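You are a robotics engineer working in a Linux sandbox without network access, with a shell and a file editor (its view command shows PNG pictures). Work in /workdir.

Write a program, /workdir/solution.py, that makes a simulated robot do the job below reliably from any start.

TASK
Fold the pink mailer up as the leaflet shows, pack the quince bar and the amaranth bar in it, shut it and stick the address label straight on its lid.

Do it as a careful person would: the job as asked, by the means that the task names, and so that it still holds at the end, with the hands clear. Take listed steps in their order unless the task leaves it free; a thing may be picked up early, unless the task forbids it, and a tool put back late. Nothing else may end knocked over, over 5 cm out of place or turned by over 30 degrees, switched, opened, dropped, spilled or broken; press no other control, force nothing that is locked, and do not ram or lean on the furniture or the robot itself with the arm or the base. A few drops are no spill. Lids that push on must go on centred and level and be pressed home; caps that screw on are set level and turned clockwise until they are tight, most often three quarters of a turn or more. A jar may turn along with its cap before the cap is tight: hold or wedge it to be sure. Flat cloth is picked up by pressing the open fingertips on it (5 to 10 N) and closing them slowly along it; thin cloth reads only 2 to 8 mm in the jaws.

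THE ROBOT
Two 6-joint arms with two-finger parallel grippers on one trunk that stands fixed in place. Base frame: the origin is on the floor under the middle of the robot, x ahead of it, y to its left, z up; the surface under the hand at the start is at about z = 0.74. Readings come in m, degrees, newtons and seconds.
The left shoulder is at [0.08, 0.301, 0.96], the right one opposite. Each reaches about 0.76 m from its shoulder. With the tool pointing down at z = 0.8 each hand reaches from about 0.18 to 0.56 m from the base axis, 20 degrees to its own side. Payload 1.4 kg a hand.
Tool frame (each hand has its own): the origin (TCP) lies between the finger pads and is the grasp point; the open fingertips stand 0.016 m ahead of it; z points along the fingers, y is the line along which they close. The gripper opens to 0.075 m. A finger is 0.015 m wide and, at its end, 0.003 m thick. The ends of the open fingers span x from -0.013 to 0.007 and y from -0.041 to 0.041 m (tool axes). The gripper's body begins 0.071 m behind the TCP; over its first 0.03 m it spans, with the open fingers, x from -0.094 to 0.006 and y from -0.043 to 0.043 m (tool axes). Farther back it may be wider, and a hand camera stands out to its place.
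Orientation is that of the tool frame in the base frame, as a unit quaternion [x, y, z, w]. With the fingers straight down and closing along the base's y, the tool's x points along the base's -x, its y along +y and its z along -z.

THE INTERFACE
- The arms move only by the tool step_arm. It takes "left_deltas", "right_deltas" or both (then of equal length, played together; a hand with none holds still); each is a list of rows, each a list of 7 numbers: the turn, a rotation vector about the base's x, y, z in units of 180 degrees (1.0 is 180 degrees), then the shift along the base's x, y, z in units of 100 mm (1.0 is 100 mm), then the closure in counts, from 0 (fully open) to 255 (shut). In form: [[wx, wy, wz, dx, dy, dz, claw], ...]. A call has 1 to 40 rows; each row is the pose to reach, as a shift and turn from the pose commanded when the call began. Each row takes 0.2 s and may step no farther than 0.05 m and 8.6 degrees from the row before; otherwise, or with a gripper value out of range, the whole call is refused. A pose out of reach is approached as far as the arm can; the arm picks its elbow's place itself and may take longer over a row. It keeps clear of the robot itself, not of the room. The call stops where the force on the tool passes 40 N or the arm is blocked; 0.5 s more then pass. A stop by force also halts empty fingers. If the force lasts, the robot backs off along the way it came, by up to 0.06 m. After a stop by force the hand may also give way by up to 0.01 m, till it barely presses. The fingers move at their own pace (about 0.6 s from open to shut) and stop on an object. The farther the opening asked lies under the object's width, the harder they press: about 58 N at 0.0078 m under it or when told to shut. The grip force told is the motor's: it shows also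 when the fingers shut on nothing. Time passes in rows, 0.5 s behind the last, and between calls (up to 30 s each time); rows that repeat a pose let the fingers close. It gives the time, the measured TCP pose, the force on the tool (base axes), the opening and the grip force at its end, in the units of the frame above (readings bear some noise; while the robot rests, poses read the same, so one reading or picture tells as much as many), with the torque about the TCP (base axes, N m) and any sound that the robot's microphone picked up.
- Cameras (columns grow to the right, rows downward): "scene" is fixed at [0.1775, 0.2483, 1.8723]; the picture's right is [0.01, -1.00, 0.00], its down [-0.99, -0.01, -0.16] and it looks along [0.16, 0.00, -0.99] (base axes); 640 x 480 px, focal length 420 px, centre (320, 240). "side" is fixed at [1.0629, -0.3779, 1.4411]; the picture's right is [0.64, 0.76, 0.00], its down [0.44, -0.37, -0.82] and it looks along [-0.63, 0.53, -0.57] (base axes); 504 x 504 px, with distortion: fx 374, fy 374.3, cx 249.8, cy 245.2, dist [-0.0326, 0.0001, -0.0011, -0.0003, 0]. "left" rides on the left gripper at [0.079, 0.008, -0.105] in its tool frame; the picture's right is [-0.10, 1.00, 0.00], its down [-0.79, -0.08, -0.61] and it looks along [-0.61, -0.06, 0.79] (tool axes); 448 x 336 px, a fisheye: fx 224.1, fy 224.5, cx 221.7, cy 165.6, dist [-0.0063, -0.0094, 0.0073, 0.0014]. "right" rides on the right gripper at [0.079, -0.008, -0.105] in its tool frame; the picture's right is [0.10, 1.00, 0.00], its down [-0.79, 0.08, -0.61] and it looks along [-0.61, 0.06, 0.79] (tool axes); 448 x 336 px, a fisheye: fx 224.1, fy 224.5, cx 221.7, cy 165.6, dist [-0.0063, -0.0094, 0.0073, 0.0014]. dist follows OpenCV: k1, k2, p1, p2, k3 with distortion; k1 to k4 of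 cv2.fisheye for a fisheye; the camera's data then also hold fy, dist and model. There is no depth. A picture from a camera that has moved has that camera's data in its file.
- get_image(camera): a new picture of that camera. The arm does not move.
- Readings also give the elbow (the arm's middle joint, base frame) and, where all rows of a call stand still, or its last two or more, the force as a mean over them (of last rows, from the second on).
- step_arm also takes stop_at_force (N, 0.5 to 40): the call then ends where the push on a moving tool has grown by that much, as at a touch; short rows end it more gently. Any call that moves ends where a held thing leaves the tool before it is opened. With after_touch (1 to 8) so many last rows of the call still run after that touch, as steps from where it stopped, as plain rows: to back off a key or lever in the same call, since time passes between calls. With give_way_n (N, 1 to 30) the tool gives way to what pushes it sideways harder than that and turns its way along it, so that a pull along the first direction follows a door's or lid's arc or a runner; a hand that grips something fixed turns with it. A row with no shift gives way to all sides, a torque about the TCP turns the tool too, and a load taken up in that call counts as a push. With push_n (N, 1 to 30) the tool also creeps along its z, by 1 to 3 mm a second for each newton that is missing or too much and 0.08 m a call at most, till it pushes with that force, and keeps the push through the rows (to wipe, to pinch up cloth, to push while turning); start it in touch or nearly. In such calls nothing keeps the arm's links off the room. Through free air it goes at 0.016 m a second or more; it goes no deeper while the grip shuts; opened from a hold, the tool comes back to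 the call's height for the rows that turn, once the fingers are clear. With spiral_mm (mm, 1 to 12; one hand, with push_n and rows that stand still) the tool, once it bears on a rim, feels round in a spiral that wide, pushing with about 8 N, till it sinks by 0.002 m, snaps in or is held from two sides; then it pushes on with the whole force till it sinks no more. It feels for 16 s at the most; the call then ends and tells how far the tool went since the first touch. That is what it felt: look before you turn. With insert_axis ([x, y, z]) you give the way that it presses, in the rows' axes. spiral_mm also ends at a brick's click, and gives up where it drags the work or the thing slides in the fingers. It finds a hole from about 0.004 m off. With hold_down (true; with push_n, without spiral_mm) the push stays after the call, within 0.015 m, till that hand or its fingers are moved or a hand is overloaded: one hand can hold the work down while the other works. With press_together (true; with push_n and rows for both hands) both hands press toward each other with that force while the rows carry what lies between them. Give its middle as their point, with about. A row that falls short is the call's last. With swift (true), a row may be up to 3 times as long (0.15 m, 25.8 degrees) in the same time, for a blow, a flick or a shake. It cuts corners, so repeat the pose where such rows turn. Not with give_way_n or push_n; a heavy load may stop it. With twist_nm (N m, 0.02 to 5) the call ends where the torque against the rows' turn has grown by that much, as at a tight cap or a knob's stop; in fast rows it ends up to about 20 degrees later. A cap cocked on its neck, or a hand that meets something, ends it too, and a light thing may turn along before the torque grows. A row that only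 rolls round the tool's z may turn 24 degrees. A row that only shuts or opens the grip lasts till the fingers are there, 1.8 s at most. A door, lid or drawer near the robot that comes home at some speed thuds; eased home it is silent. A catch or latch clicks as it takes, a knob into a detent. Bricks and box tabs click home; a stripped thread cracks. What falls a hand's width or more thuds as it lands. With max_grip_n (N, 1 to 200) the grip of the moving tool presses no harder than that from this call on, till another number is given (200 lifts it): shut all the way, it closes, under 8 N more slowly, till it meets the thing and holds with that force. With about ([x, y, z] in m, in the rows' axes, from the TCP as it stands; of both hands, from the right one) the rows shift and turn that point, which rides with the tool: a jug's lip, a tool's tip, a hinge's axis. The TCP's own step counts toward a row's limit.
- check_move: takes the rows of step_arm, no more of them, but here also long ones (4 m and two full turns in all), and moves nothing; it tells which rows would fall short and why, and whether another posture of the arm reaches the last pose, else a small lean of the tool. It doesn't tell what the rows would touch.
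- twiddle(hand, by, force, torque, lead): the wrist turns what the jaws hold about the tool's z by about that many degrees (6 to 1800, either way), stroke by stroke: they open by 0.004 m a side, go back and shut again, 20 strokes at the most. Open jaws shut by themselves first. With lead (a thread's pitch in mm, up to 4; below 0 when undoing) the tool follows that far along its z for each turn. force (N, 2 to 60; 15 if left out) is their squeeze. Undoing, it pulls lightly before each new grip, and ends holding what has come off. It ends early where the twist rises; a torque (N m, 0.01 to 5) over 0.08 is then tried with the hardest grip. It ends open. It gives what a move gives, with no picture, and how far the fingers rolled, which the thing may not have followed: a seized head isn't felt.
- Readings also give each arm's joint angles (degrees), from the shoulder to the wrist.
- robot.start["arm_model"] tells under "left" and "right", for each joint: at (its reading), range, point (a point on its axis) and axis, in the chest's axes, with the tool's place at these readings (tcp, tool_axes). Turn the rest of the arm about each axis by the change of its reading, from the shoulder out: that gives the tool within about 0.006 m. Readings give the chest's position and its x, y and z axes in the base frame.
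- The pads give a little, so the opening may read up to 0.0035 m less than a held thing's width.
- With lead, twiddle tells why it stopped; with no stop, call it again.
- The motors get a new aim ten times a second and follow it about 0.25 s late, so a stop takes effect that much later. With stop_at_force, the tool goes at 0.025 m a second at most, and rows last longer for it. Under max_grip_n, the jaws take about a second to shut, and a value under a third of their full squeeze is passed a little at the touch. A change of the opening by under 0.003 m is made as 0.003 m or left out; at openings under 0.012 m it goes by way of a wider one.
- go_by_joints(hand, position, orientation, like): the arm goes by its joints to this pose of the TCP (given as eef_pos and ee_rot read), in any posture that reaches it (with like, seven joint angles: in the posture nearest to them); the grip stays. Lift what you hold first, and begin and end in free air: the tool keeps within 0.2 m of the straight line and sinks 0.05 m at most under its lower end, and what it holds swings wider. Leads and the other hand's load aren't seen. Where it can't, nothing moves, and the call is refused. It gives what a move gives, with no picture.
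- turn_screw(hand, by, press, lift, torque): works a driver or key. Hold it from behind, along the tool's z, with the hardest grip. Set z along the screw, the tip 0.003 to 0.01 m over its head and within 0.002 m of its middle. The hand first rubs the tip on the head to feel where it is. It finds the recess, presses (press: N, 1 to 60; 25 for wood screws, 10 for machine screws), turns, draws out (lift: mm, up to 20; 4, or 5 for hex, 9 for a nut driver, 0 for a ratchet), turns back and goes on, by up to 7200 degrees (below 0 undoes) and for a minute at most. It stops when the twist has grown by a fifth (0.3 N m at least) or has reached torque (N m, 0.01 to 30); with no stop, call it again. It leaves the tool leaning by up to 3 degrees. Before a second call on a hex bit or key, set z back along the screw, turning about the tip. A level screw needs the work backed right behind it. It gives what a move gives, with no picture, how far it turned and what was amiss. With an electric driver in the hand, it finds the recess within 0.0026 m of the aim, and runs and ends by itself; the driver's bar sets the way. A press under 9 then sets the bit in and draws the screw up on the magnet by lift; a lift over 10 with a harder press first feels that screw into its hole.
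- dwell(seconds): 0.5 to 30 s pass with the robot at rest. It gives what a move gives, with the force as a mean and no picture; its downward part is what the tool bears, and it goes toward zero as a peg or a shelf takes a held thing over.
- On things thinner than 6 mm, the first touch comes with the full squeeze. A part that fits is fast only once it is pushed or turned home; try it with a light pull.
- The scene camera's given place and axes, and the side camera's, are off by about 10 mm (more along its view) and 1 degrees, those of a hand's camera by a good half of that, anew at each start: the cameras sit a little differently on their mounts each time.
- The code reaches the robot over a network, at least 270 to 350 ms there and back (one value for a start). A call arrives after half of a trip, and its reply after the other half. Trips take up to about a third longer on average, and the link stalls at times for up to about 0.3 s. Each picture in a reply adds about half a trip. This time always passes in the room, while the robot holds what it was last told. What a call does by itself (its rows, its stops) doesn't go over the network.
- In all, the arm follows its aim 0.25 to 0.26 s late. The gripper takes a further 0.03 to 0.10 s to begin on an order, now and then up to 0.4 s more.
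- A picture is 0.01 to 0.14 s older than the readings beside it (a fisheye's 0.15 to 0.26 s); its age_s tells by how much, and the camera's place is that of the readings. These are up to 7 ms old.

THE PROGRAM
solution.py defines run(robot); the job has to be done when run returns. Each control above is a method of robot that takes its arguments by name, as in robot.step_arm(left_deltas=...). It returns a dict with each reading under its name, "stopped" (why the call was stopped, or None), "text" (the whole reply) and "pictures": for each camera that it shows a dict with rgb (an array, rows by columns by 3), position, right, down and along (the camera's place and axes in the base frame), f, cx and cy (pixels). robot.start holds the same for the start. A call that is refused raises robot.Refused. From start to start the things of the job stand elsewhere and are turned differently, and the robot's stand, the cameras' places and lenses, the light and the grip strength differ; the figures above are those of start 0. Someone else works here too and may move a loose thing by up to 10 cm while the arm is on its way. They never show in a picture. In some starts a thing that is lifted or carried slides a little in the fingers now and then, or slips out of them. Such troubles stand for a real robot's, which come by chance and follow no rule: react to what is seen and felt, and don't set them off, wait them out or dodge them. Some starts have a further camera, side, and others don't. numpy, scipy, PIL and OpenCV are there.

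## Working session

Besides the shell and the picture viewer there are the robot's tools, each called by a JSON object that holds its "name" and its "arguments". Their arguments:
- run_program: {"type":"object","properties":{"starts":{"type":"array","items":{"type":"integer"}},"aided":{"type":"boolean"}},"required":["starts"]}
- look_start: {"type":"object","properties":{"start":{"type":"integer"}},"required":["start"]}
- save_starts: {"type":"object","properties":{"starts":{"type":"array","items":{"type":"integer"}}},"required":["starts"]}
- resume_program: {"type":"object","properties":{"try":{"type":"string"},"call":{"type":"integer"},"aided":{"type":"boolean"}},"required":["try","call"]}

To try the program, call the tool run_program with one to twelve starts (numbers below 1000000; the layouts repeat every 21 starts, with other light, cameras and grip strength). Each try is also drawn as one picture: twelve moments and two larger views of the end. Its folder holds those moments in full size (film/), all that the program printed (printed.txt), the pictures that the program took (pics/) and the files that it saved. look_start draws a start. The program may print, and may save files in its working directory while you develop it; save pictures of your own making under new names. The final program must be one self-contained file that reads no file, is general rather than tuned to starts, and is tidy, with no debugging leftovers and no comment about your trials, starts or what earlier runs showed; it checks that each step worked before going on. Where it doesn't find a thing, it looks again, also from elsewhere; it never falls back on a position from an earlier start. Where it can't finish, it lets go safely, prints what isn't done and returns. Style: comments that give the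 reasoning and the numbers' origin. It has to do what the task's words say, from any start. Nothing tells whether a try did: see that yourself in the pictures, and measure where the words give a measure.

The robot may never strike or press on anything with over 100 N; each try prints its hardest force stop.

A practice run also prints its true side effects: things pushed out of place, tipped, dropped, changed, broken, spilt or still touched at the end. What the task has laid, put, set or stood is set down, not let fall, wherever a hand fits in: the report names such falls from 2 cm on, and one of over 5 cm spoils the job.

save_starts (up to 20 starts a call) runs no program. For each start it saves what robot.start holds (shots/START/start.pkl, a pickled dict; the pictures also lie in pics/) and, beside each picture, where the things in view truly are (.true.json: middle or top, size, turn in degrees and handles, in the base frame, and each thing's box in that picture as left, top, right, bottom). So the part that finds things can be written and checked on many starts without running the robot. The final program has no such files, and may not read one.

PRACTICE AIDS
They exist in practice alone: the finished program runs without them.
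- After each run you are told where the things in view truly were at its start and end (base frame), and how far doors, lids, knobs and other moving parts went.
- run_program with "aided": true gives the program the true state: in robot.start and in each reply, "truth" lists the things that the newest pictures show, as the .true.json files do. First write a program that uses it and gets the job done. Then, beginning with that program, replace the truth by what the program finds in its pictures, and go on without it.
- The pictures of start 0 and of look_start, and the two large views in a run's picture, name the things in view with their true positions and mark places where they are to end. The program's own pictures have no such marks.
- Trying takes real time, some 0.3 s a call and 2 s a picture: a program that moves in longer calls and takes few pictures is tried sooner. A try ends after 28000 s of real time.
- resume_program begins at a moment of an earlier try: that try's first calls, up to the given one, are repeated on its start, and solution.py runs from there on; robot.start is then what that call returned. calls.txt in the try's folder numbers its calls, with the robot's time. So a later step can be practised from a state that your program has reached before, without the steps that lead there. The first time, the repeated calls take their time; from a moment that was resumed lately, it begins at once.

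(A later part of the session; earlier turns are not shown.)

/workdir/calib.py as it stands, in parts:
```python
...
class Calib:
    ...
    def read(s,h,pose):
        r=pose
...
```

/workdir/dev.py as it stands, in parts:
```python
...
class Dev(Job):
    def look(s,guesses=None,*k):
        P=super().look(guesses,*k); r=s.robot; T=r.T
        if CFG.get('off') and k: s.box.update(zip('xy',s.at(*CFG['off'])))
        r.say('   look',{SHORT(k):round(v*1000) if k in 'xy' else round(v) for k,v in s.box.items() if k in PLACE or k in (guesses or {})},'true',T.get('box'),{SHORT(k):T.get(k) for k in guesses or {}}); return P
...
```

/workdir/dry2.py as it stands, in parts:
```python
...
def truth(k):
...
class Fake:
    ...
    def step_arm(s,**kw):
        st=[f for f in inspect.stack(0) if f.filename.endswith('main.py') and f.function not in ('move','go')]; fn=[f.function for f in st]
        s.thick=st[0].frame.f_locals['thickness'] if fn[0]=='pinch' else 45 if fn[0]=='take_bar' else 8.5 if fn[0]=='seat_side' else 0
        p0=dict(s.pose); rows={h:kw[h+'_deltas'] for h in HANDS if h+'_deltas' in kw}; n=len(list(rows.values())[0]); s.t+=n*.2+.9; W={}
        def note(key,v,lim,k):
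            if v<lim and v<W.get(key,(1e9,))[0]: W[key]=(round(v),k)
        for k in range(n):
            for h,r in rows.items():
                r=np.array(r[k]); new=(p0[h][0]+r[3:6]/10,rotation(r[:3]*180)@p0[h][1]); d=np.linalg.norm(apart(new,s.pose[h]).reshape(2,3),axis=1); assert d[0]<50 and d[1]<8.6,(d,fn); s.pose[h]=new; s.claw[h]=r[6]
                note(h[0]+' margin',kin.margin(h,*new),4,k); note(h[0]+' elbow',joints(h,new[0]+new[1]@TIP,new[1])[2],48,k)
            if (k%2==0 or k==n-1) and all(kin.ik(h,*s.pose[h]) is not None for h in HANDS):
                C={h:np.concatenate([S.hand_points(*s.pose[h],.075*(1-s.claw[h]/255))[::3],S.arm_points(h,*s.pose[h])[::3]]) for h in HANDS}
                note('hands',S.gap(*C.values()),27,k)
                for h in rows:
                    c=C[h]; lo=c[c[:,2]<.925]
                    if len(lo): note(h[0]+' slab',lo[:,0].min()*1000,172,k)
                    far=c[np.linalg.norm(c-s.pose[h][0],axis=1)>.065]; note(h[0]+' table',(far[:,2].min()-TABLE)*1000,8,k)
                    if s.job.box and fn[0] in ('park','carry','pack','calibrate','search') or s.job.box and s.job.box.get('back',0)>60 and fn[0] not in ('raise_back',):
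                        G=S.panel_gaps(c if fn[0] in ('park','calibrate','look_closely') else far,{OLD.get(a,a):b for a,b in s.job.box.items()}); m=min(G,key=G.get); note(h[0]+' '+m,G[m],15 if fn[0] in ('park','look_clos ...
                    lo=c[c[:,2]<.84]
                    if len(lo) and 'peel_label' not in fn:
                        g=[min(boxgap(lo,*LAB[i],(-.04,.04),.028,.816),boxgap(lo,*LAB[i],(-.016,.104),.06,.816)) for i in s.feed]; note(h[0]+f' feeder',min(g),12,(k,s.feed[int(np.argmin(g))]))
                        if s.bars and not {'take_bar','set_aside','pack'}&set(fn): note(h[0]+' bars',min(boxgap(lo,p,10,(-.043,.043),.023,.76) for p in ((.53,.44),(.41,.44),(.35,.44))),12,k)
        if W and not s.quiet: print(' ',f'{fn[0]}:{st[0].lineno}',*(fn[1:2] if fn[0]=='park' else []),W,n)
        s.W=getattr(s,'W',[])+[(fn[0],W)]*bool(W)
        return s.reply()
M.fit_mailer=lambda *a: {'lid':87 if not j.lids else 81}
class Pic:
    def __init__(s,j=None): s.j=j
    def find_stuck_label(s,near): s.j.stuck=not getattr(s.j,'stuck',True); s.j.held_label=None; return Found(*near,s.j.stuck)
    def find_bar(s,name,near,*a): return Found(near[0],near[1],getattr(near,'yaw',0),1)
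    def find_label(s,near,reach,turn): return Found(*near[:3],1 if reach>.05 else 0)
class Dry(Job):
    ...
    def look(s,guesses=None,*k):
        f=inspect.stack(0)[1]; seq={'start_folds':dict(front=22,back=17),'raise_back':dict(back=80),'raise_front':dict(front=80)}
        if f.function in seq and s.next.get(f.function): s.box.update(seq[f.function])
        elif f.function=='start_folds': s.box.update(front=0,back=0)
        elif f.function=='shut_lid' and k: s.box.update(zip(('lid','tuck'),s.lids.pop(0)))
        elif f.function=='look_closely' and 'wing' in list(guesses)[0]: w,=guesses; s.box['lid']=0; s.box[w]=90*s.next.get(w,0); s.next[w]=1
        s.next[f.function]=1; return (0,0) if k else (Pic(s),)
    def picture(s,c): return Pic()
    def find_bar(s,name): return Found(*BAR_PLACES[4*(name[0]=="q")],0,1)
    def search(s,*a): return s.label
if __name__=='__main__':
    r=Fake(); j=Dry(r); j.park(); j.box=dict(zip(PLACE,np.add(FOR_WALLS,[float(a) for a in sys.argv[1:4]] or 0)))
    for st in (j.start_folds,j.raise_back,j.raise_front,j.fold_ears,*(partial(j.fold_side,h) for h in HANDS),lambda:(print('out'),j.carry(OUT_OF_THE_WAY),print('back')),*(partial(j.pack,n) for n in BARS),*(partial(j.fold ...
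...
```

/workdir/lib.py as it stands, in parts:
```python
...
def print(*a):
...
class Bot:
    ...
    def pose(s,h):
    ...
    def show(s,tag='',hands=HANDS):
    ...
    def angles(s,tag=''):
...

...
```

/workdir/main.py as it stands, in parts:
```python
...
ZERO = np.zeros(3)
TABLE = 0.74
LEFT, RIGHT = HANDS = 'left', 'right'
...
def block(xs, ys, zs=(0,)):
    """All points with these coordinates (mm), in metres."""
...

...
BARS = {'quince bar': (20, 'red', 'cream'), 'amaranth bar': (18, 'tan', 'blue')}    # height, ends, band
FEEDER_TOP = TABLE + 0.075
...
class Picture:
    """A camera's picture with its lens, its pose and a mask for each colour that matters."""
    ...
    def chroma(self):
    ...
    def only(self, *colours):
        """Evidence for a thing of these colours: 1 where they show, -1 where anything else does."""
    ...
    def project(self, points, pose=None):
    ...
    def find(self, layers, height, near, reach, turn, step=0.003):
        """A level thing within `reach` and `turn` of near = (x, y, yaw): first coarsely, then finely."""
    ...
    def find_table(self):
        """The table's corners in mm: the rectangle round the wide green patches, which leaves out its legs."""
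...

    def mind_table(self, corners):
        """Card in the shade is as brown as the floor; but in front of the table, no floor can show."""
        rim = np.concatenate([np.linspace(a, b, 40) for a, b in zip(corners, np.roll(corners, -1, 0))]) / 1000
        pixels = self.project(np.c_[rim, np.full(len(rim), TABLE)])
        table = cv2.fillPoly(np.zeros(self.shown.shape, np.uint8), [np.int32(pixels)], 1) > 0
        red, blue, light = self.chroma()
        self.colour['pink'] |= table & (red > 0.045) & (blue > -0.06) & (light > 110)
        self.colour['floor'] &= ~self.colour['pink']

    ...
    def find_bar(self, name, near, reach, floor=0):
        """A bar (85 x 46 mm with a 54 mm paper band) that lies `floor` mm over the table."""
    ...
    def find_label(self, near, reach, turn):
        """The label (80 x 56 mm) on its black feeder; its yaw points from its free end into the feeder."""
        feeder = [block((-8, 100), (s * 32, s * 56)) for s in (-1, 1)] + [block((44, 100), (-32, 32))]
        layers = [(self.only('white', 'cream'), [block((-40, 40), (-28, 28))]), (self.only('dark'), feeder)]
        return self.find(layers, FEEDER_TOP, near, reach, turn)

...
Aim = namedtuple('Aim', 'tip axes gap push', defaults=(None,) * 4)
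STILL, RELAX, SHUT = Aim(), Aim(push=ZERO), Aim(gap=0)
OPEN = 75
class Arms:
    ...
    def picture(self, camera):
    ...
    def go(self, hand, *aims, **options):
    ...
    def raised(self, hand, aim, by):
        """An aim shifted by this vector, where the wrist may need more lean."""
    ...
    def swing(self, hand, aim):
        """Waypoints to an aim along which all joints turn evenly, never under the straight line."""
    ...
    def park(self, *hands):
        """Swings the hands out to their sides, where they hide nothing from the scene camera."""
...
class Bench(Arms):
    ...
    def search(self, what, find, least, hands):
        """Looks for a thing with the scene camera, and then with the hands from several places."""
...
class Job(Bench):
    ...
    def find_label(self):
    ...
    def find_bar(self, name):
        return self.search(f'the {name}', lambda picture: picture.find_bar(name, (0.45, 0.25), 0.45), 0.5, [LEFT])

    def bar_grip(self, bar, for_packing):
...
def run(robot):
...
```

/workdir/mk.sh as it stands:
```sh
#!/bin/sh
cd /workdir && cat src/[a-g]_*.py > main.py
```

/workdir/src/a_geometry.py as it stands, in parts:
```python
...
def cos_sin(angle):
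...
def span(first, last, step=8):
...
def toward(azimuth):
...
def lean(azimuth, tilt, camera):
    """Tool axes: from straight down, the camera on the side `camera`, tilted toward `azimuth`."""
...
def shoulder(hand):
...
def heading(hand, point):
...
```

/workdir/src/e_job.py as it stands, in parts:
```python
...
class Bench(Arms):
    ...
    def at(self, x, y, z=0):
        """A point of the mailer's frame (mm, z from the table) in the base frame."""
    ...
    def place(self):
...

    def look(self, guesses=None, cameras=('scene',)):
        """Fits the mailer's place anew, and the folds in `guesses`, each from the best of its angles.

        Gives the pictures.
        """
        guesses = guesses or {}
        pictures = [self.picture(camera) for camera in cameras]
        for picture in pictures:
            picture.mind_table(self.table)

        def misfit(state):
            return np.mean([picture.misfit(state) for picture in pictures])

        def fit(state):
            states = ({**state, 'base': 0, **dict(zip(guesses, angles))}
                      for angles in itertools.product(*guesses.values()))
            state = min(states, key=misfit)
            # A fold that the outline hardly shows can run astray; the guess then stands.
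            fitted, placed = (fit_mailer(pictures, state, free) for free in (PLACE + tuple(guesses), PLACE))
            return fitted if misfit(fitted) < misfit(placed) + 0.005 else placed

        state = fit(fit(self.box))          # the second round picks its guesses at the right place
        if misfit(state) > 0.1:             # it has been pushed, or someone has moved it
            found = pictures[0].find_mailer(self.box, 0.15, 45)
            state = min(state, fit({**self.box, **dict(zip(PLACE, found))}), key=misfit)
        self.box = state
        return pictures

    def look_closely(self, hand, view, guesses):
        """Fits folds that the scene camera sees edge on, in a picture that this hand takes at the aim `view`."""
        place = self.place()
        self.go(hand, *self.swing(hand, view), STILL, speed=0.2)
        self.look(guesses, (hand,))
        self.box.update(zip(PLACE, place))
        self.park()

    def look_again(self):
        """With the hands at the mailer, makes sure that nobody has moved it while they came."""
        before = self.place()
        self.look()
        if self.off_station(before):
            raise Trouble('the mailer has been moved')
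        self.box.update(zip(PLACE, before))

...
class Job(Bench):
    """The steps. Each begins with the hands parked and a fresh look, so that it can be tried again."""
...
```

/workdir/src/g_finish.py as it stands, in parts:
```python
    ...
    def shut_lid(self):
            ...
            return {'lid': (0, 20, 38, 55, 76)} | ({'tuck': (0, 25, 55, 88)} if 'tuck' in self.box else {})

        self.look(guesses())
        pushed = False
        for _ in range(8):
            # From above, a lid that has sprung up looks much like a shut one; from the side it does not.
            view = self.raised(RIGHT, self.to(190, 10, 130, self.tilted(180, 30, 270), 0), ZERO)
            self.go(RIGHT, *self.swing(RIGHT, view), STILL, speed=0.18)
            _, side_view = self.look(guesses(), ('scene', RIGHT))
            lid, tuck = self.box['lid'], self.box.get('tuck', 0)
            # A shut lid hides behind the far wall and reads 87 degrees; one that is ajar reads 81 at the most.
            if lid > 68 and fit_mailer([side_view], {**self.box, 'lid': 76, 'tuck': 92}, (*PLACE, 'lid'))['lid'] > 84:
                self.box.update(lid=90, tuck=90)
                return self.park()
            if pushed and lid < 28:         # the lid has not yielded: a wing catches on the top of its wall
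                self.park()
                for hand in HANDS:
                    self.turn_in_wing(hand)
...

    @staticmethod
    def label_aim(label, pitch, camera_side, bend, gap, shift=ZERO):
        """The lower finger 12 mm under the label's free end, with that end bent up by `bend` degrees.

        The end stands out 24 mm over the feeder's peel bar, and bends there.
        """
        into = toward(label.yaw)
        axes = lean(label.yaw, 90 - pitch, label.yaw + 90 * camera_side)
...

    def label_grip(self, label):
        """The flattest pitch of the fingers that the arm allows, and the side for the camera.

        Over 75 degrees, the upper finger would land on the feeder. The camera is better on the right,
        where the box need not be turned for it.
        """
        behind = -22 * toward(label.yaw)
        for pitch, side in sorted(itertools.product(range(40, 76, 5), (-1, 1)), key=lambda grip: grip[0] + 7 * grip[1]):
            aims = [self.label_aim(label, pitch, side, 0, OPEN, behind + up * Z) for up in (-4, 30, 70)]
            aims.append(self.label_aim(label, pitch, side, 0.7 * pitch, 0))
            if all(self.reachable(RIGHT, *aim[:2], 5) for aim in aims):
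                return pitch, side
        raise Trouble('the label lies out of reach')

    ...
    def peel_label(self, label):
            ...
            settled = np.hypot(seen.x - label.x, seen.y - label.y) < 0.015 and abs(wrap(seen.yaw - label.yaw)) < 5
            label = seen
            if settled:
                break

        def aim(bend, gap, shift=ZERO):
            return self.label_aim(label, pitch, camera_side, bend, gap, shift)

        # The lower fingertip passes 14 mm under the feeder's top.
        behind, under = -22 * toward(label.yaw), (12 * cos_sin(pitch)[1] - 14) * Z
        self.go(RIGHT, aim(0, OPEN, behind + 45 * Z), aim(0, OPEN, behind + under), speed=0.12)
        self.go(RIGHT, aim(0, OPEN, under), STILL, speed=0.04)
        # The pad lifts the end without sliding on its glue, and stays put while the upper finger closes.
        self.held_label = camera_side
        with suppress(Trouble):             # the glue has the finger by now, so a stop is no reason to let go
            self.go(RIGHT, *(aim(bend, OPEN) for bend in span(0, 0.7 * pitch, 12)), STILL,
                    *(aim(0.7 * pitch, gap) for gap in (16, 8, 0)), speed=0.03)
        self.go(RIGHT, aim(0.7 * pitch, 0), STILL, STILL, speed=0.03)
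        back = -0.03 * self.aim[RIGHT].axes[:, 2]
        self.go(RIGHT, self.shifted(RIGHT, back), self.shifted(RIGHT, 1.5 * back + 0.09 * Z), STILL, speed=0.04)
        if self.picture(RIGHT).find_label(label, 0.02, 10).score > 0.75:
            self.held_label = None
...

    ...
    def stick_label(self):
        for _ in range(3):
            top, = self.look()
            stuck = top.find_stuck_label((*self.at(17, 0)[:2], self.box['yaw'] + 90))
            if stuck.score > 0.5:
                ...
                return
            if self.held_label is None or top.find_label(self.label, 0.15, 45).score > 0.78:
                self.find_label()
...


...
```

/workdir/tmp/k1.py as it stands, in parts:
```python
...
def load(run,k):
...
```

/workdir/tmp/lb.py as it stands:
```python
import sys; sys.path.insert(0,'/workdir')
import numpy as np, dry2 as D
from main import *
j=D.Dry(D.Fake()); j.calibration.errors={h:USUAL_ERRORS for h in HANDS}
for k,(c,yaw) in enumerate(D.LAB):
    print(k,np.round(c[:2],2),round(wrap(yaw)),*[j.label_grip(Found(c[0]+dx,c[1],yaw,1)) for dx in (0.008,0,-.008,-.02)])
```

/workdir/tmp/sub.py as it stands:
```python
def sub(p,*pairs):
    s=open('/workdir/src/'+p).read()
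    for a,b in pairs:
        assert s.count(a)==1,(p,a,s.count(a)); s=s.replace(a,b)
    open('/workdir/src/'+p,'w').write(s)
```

View /workdir/tmp/o.png

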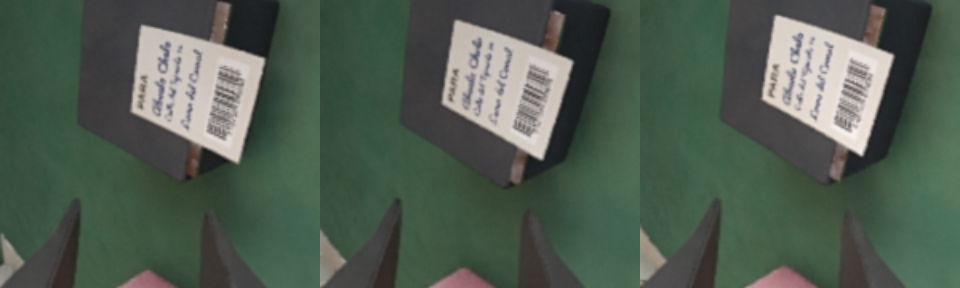

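```bash
cd /workdir/tmp; python - <<'E'
from sub import sub
sub('c_vision.py',("""    def mind_table(self, corners):
        \"\"\"Card in the shade is as brown as the floor; but in front of the table, no floor can show.\"\"\"
        rim = np.concatenate([np.linspace(a, b, 40) for a, b in zip(corners, np.roll(corners, -1, 0))]) / 1000
        pixels = self.project(np.c_[rim, np.full(len(rim), TABLE)])
        table = cv2.fillPoly(np.zeros(self.shown.shape, np.uint8), [np.int32(pixels)], 1) > 0
        red, blue, light = self.chroma()
        self.colour['pink'] |= table & (red > 0.045) & (blue > -0.06) & (light > 110)
""","""    def tabletop(self, corners):
        \"\"\"The mask of the table with these corners.\"\"\"
        rim = np.concatenate([np.linspace(a, b, 40) for a, b in zip(corners, np.roll(corners, -1, 0))]) / 1000
        pixels = self.project(np.c_[rim, np.full(len(rim), TABLE)])
        return cv2.fillPoly(np.zeros(self.shown.shape, np.uint8), [np.int32(pixels)], 1) > 0

    def mind_table(self, corners):
        \"\"\"Card in the shade is as brown as the floor; but in front of the table, no floor can show.\"\"\"
        red, blue, light = self.chroma()
        self.colour['pink'] |= self.tabletop(corners) & (red > 0.045) & (blue > -0.06) & (light > 110)
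"""),
("""        feeder = [block((-8, 100), (s * 32, s * 56)) for s in (-1, 1)] + [block((44, 100), (-32, 32))]
""","""        # The feeder's ends are left out, so that a label that has slid along it still fits.
        feeder = [block((0, 80), (s * 32, s * 54)) for s in (-1, 1)] + [block((44, 80), (-32, 32))]
"""))
sub('e_job.py',("""        return self.search(f'the {name}', lambda picture: picture.find_bar(name, (0.45, 0.25), 0.45), 0.5, [LEFT])
""","""        def find(picture):
            picture.shown *= picture.tabletop(self.table)       # the room around has the same colours
            return picture.find_bar(name, (0.45, 0.25), 0.45)

        return self.search(f'the {name}', find, 0.5, [LEFT])
"""))
E
cd ..; ./mk.sh; cat > tmp/det.py <<'E'
import sys,os,pickle,json; sys.path.insert(0,'/workdir')
import numpy as np, cv2
from main import *
from multiprocessing import Pool
from dry2 import truth
def one(k):
    cv2.setNumThreads(1)
    d=pickle.load(open(f'/workdir/shots/{k}/start.pkl','rb'))['pictures']['scene']; T=truth(k); P=Picture(d); tab=P.find_table(); out={}
    for name in list(BARS)+['address label']:
        if name not in T: continue
        c=np.array(T[name]['centre']); res=[]
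        for hide in (0,1):
            P=Picture(d)
            if hide:
                m=np.ones(P.shown.shape,np.uint8); q=P.project(c); r=np.linalg.norm(P.project(c+[.06,0,0])-q); cv2.circle(m,tuple(np.int32(q)),int(r*1.1),0,-1); P.shown*=m
            if name in BARS: P.shown*=P.tabletop(tab); f=P.find_bar(name,(.45,.25),.45)
            else: f=P.find_label((.45,-.3,0),.35,180)
            res+=[round(f.score*100)]+([round(np.hypot(f.x-c[0],f.y-c[1])*1000)] if not hide else [])
        out[name[:2]]=res
    return k,out,np.int32(tab.min(0)).tolist()+np.int32(tab.max(0)).tolist()
if __name__=='__main__':
    R=Pool(os.cpu_count()).map(one,sorted(map(int,os.listdir('/workdir/shots'))))
    for n in ('qu','am','ad'):
        A=np.array([[k]+o[n] for k,o,_ in R if n in o]); print(n,len(A),'worst',A[np.argsort(A[:,1])[:10]].tolist(),'\n  false',A[np.argsort(-A[:,3])[:5]].tolist(),'median',np.median(A[:,1]))
    A=np.array([t for *_,t in R]); print(np.percentile(A,[0,5,50,95,100],axis=0)); print([(k,t) for k,_,t in R if k in (41,57,20,15)])
E
time python tmp/det.py
```

```text
qu 81 worst [[58, 2, 309, 2], [85, 11, 482, 27], [63, 12, 335, 12], [18, 12, 26, 12], [92, 12, 75, 33], [94, 12, 182, 12], [69, 12, 149, 12], [57, 13, 362, 13], [46, 13, 264, 13], [83, 14, 604, 14]] 
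  false [[91, 94, 7, 34], [92, 12, 75, 33], [86, 45, 28, 30], [71, 23, 26, 29], [85, 11, 482, 27]] median 84.0
am 81 worst [[3, 4, 353, 9], [56, 4, 345, 4], [2, 5, 429, 5], [86, 5, 397, 5], [98, 5, 377, 5], [99, 7, 624, 7], [72, 8, 448, 8], [20, 10, 12, 8], [65, 13, 23, 0], [63, 19, 8, 2]] 
  false [[62, 55, 41, 14], [11, 72, 35, 13], [60, 27, 37, 13], [8, 68, 24, 13], [68, 82, 40, 13]] median 68.0
ad 81 worst [[47, 53, 13, 40], [41, 59, 558, 59], [54, 63, 52, 58], [89, 63, 154, 63], [73, 66, 23, 64], [10, 67, 57, 68], [52, 67, 19, 24], [80, 68, 9, 58], [79, 70, 146, 69], [94, 72, 242, 72]] 
  false [[84, 96, 347, 96], [98, 100, 33, 91], [17, 100, 30, 88], [51, 99, 21, 88], [76, 100, 17, 88]] median 99.0
[[ 165. -806.  811.  479.]
 [ 180. -804.  879.  524.]
 [ 263. -620.  967.  595.]
 [ 327. -525. 1032.  705.]
 [ 388. -418. 1084.  727.]]
[(15, [193, -605, 902, 599]), (20, [204, -656, 899, 543]), (41, [165, -638, 873, 580]), (57, [218, -418, 931, 597])]
real	1m0.880s
user	1m42.671s
sys	0m1.048s
```

```bash
cd /workdir; cat > tmp/det2.py <<'E'
import sys,os,pickle,json,glob; sys.path.insert(0,'/workdir')
import numpy as np, cv2
from main import *
from multiprocessing import Pool
from dry2 import truth
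def load(f):
    d=json.load(open(f[:-3]+'json')); d['rgb']=cv2.imread(f)[...,::-1].copy(); return d
def old(P):
    feeder = [block((-8, 100), (s * 32, s * 56)) for s in (-1, 1)] + [block((44, 100), (-32, 32))]
    return P.find([(P.only('white', 'cream'), [block((-40, 40), (-28, 28))]), (P.only('dark'), feeder)],FEEDER_TOP,(.45,-.3,0),.35,180)
def one(run):
    cv2.setNumThreads(1); k=int(run.split('start')[1])
    d=load(sorted(glob.glob(run+'/pics/*scene.png'))[1]); T=truth(k%21); P=Picture(d); tab=P.find_table(); out={}
    for name in list(BARS)+['address label','old']:
        c=np.array(T['address label' if name=='old' else name]['centre']); res=[]
        for hide in (0,1):
            P=Picture(d)
            if hide:
                m=np.ones(P.shown.shape,np.uint8); q=P.project(c); r=np.linalg.norm(P.project(c+[.06,0,0])-q); cv2.circle(m,tuple(np.int32(q)),int(r*1.3),0,-1); P.shown*=m
            if name in BARS: P.shown*=P.tabletop(tab); f=P.find_bar(name,(.45,.25),.45)
            elif name=='old': f=old(P)
            else: f=P.find_label((.45,-.3,0),.35,180)
            res+=[round(f.score*100)]+([round(np.hypot(f.x-c[0],f.y-c[1])*1000)] if not hide else [])
        out[name[:2]]=res
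    return k,out
if __name__=='__main__':
    R=Pool(os.cpu_count()).map(one,[r for p in sys.argv[1:] for r in glob.glob(f'/workdir/runs/{p}_start*')])
    for n in ('qu','am','ad','ol'):
        A=np.array([[k]+o[n] for k,o in R if n in o]); print(n,len(A),'worst',A[np.argsort(A[:,1])[:5]].tolist(),'\n  false',A[np.argsort(-A[:,3])[:5]].tolist(),'median',np.median(A[:,1]))
E
time python tmp/det2.py 096 099 101 108
```

```text
qu 26 worst [[41, 52, 42, 11], [21, 75, 21, 12], [13, 87, 16, 1], [5, 89, 10, 11], [14, 92, 15, 17]] 
  false [[20, 96, 8, 21], [9, 98, 6, 20], [15, 97, 5, 20], [14, 92, 15, 17], [32, 98, 21, 16]] median 96.0
am 26 worst [[41, 44, 38, 5], [5, 66, 7, 3], [13, 67, 18, 1], [14, 69, 16, 5], [8, 70, 24, 2]] 
  false [[20, 72, 9, 8], [9, 79, 6, 7], [15, 79, 3, 6], [12, 70, 5, 6], [32, 80, 21, 6]] median 73.5
ad 26 worst [[21, 96, 18, 11], [16, 97, 15, 9], [25, 97, 25, 21], [14, 97, 24, 50], [41, 97, 53, 38]] 
  false [[18, 100, 12, 86], [9, 99, 4, 82], [14, 97, 24, 50], [41, 97, 53, 38], [11, 99, 32, 36]] median 99.0
ol 26 worst [[41, 82, 59, 21], [5, 93, 16, 12], [10, 93, 26, 12], [16, 94, 16, 7], [14, 95, 25, 52]] 
  false [[18, 99, 11, 88], [9, 98, 3, 82], [14, 95, 25, 52], [38, 98, 13, 48], [11, 95, 32, 35]] median 97.0
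real	0m42.965s
user	0m48.957s
sys	0m0.526s
```

```bash
cd /workdir/tmp; python - <<'E'
from sub import sub
sub('e_job.py',("""    def look(self, guesses=None, cameras=('scene',)):
        \"\"\"Fits the mailer's place anew, and the folds in `guesses`, each from the best of its angles.

        Gives the pictures.
        \"\"\"
        guesses = guesses or {}
        pictures = [self.picture(camera) for camera in cameras]
        for picture in pictures:
""","""    def from_above(self):
        \"\"\"A picture of the mailer from above: the scene camera's if that hangs overhead, else a hand's.\"\"\"
        picture = self.picture('scene')
        if picture.pose[1][2, 2] < -0.85:   # over 32 degrees aslant, a standing wall looks like a flat one
            return picture
        hand, middle = LEFT if self.box['y'] > 0 else RIGHT, self.at(0, 0)
        out, distance = heading(hand, middle), np.linalg.norm((middle - shoulder(hand))[:2])
        tip = shoulder(hand) + min(distance - 0.02, 0.38) * toward(out) + 0.06 * Z      # 50 mm over the lid
        self.go(hand, *self.swing(hand, self.raised(hand, Aim(tip, lean(0, 0, out + 180), OPEN), ZERO)), STILL,
                speed=0.2)
        picture = self.picture(hand)
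        self.park(hand)
        return picture

    def look(self, guesses=None, *pictures):
        \"\"\"Fits the mailer's place anew, and the folds in `guesses`, each from the best of its angles.\"\"\"
        guesses, pictures = guesses or {}, pictures or [self.from_above()]
        for picture in pictures:
"""),
("""        self.box = state
        return pictures
""","""        self.box = state
"""),
("self.look(guesses, (hand,))","self.look(guesses, self.picture(hand))"),
("""        before = self.place()
        self.look()
""","""        before = self.place()
        self.look({}, self.picture('scene'))
"""))
sub('g_finish.py',("""            _, side_view = self.look(guesses(), ('scene', RIGHT))
""","""            side_view = self.picture(RIGHT)
            self.look(guesses(), self.from_above(), side_view)
"""),
("""            top, = self.look()
""","""            top = self.from_above()
            self.look({}, top)
"""),
("or top.find_label(self.label, 0.15, 45).score > 0.78:","or self.picture('scene').find_label(self.label, 0.15, 45).score > 0.78:"),
("""        # The lower fingertip passes 14 mm under the feeder's top.
        behind, under = -22 * toward(label.yaw), (12 * cos_sin(pitch)[1] - 14) * Z
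        self.go(RIGHT, aim(0, OPEN, behind + 45 * Z), aim(0, OPEN, behind + under), speed=0.12)
        self.go(RIGHT, aim(0, OPEN, under), STILL, speed=0.04)
        # The pad lifts the end without sliding on its glue, and stays put while the upper finger closes.
""","""        # The lower fingertip passes 14 mm under the feeder's top, and the upper one 18 mm over it.
        (c, s), behind = cos_sin(pitch), -22 * toward(label.yaw)
        wide, under = min(32 / c, OPEN), (12 * s - 14) * Z
        self.go(RIGHT, aim(0, wide, behind + 45 * Z), aim(0, wide, behind + under), speed=0.12)
        self.go(RIGHT, aim(0, wide, under), STILL, speed=0.04)
        # The pad lifts the end without sliding on its glue, and stays put while the upper finger closes:
        # slowly, as arm and gripper lag by different times, and a push end on would slide the label back.
"""),
("""*(aim(bend, OPEN) for bend in span(0, 0.7 * pitch, 12)), STILL,
                    *(aim(0.7 * pitch, gap) for gap in (16, 8, 0)), speed=0.03)""","""*(aim(bend, wide) for bend in span(0, 0.8 * pitch, 12)), STILL, STILL,
                    aim(0.8 * pitch, 0), speed=0.015)"""),
("self.go(RIGHT, aim(0.7 * pitch, 0), STILL, STILL, speed=0.03)","self.go(RIGHT, aim(0.8 * pitch, 0), STILL, STILL, speed=0.03)"),
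("aims.append(self.label_aim(label, pitch, side, 0.7 * pitch, 0))","aims.append(self.label_aim(label, pitch, side, 0.8 * pitch, 0))"),
("""            aims = [self.label_aim(label, pitch, side, 0, OPEN, behind + up * Z) for up in (-4, 30, 70)]
""","""            aims = [self.label_aim(label, pitch, side, 0, self.label_gap(pitch), behind + up * Z) for up in (-4, 30, 70)]
"""),
("""        # The lower fingertip passes 14 mm under the feeder's top, and the upper one 18 mm over it.
        (c, s), behind = cos_sin(pitch), -22 * toward(label.yaw)
        wide, under = min(32 / c, OPEN), (12 * s - 14) * Z
""","""        wide, behind, under = self.label_gap(pitch), -22 * toward(label.yaw), (12 * cos_sin(pitch)[1] - 14) * Z
"""),
("""    def label_grip(self, label):
""","""    @staticmethod
    def label_gap(pitch):
        \"\"\"With the lower fingertip 14 mm under the feeder's top, the upper one passes 18 mm over it.\"\"\"
        return min(32 / cos_sin(pitch)[0], OPEN)

    def label_grip(self, label):
"""))
E
cd ..; ./mk.sh
python - <<'E'
s=open('/workdir/dev.py').read()
s=s.replace("P=super().look(guesses,*k); r=s.robot","super().look(guesses,*k); P=None; r=s.robot")
open('/workdir/dev.py','w').write(s)
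s=open('/workdir/dry2.py').read()
s=s.replace("    def picture(s,c): return Pic()","    def picture(s,c): return Pic()\n    def from_above(s): return Job.from_above(s) if s.oblique else Pic(s)\n    oblique='o' in sys.argv")
s=s.replace("class Pic:\n","class Pic:\n    pose=(0,np.eye(3))\n").replace("        f=inspect.stack(0)[1]; seq","        f=inspect.stack(0)[1]; k or s.from_above(); seq").replace("def picture(s,c): return Pic()","def picture(s,c): return Pic(s)")
s=s.replace("[float(a) for a in sys.argv[1:4]]","[float(a) for a in sys.argv[1:4] if a!='o']").replace("fn[0] in ('park','look_closely') else 4","fn[0] in ('park','look_closely','from_above') else 4").replace("c if fn[0] in ('park','calibrate','look_closely')","c if fn[0] in ('park','calibrate','look_closely','from_above')")
open('/workdir/dry2.py','w').write(s)
E
python dry2.py o | grep -E 'above|park|label|time|rror' | cut -c1-160; python tmp/lb.py | awk '{$2="";$3="";$4="";print}' | tr '\n' ';' | tr -d ' '
```

```text
time 1390.4000000000017
01(45,-1)(45,-1)(50,-1)(50,-1);132(40,1)(40,1)(40,1)(40,1);2]-33(40,-1)(40,-1)(40,-1)(40,-1);34(50,-1)(50,-1)(55,-1)(55,-1);427(40,1)(40,1)(40,1)(40,1);5-15(50,-1)(50,-1)(50,-1)(55,-1);623(40,1)(40,1)(40,1)(40,1);70(55,-1)(55,-1)(55,-1)(60,-1);811(55,-1)(55,-1)(55,-1)(45,1);9-6(55,-1)(55,-1)(55,-1)(60,-1);10-15(65,-1)(65,-1)(65,-1)(70,-1);11-14(40,-1)(40,-1)(40,-1)(40,-1);120(60,-1)(60,-1)(65,-1)(70,-1);13-10(45,-1)(45,-1)(45,-1)(50,-1);140(55,-1)(60,-1)(60,-1)(60,-1);156(65,-1)(65,-1)(70,-1)(75,-1);16-12(40,-1)(40,-1)(40,-1)(40,-1);17]10(40,-1)(40,-1)(40,1)(40,1);18]-36(40,-1)(40,-1)(40,-1)(50,-1);19-27(40,-1)(40,-1)(40,-1)(40,-1);20-31(40,-1)(40,-1)(40,-1)(40,-1);
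```

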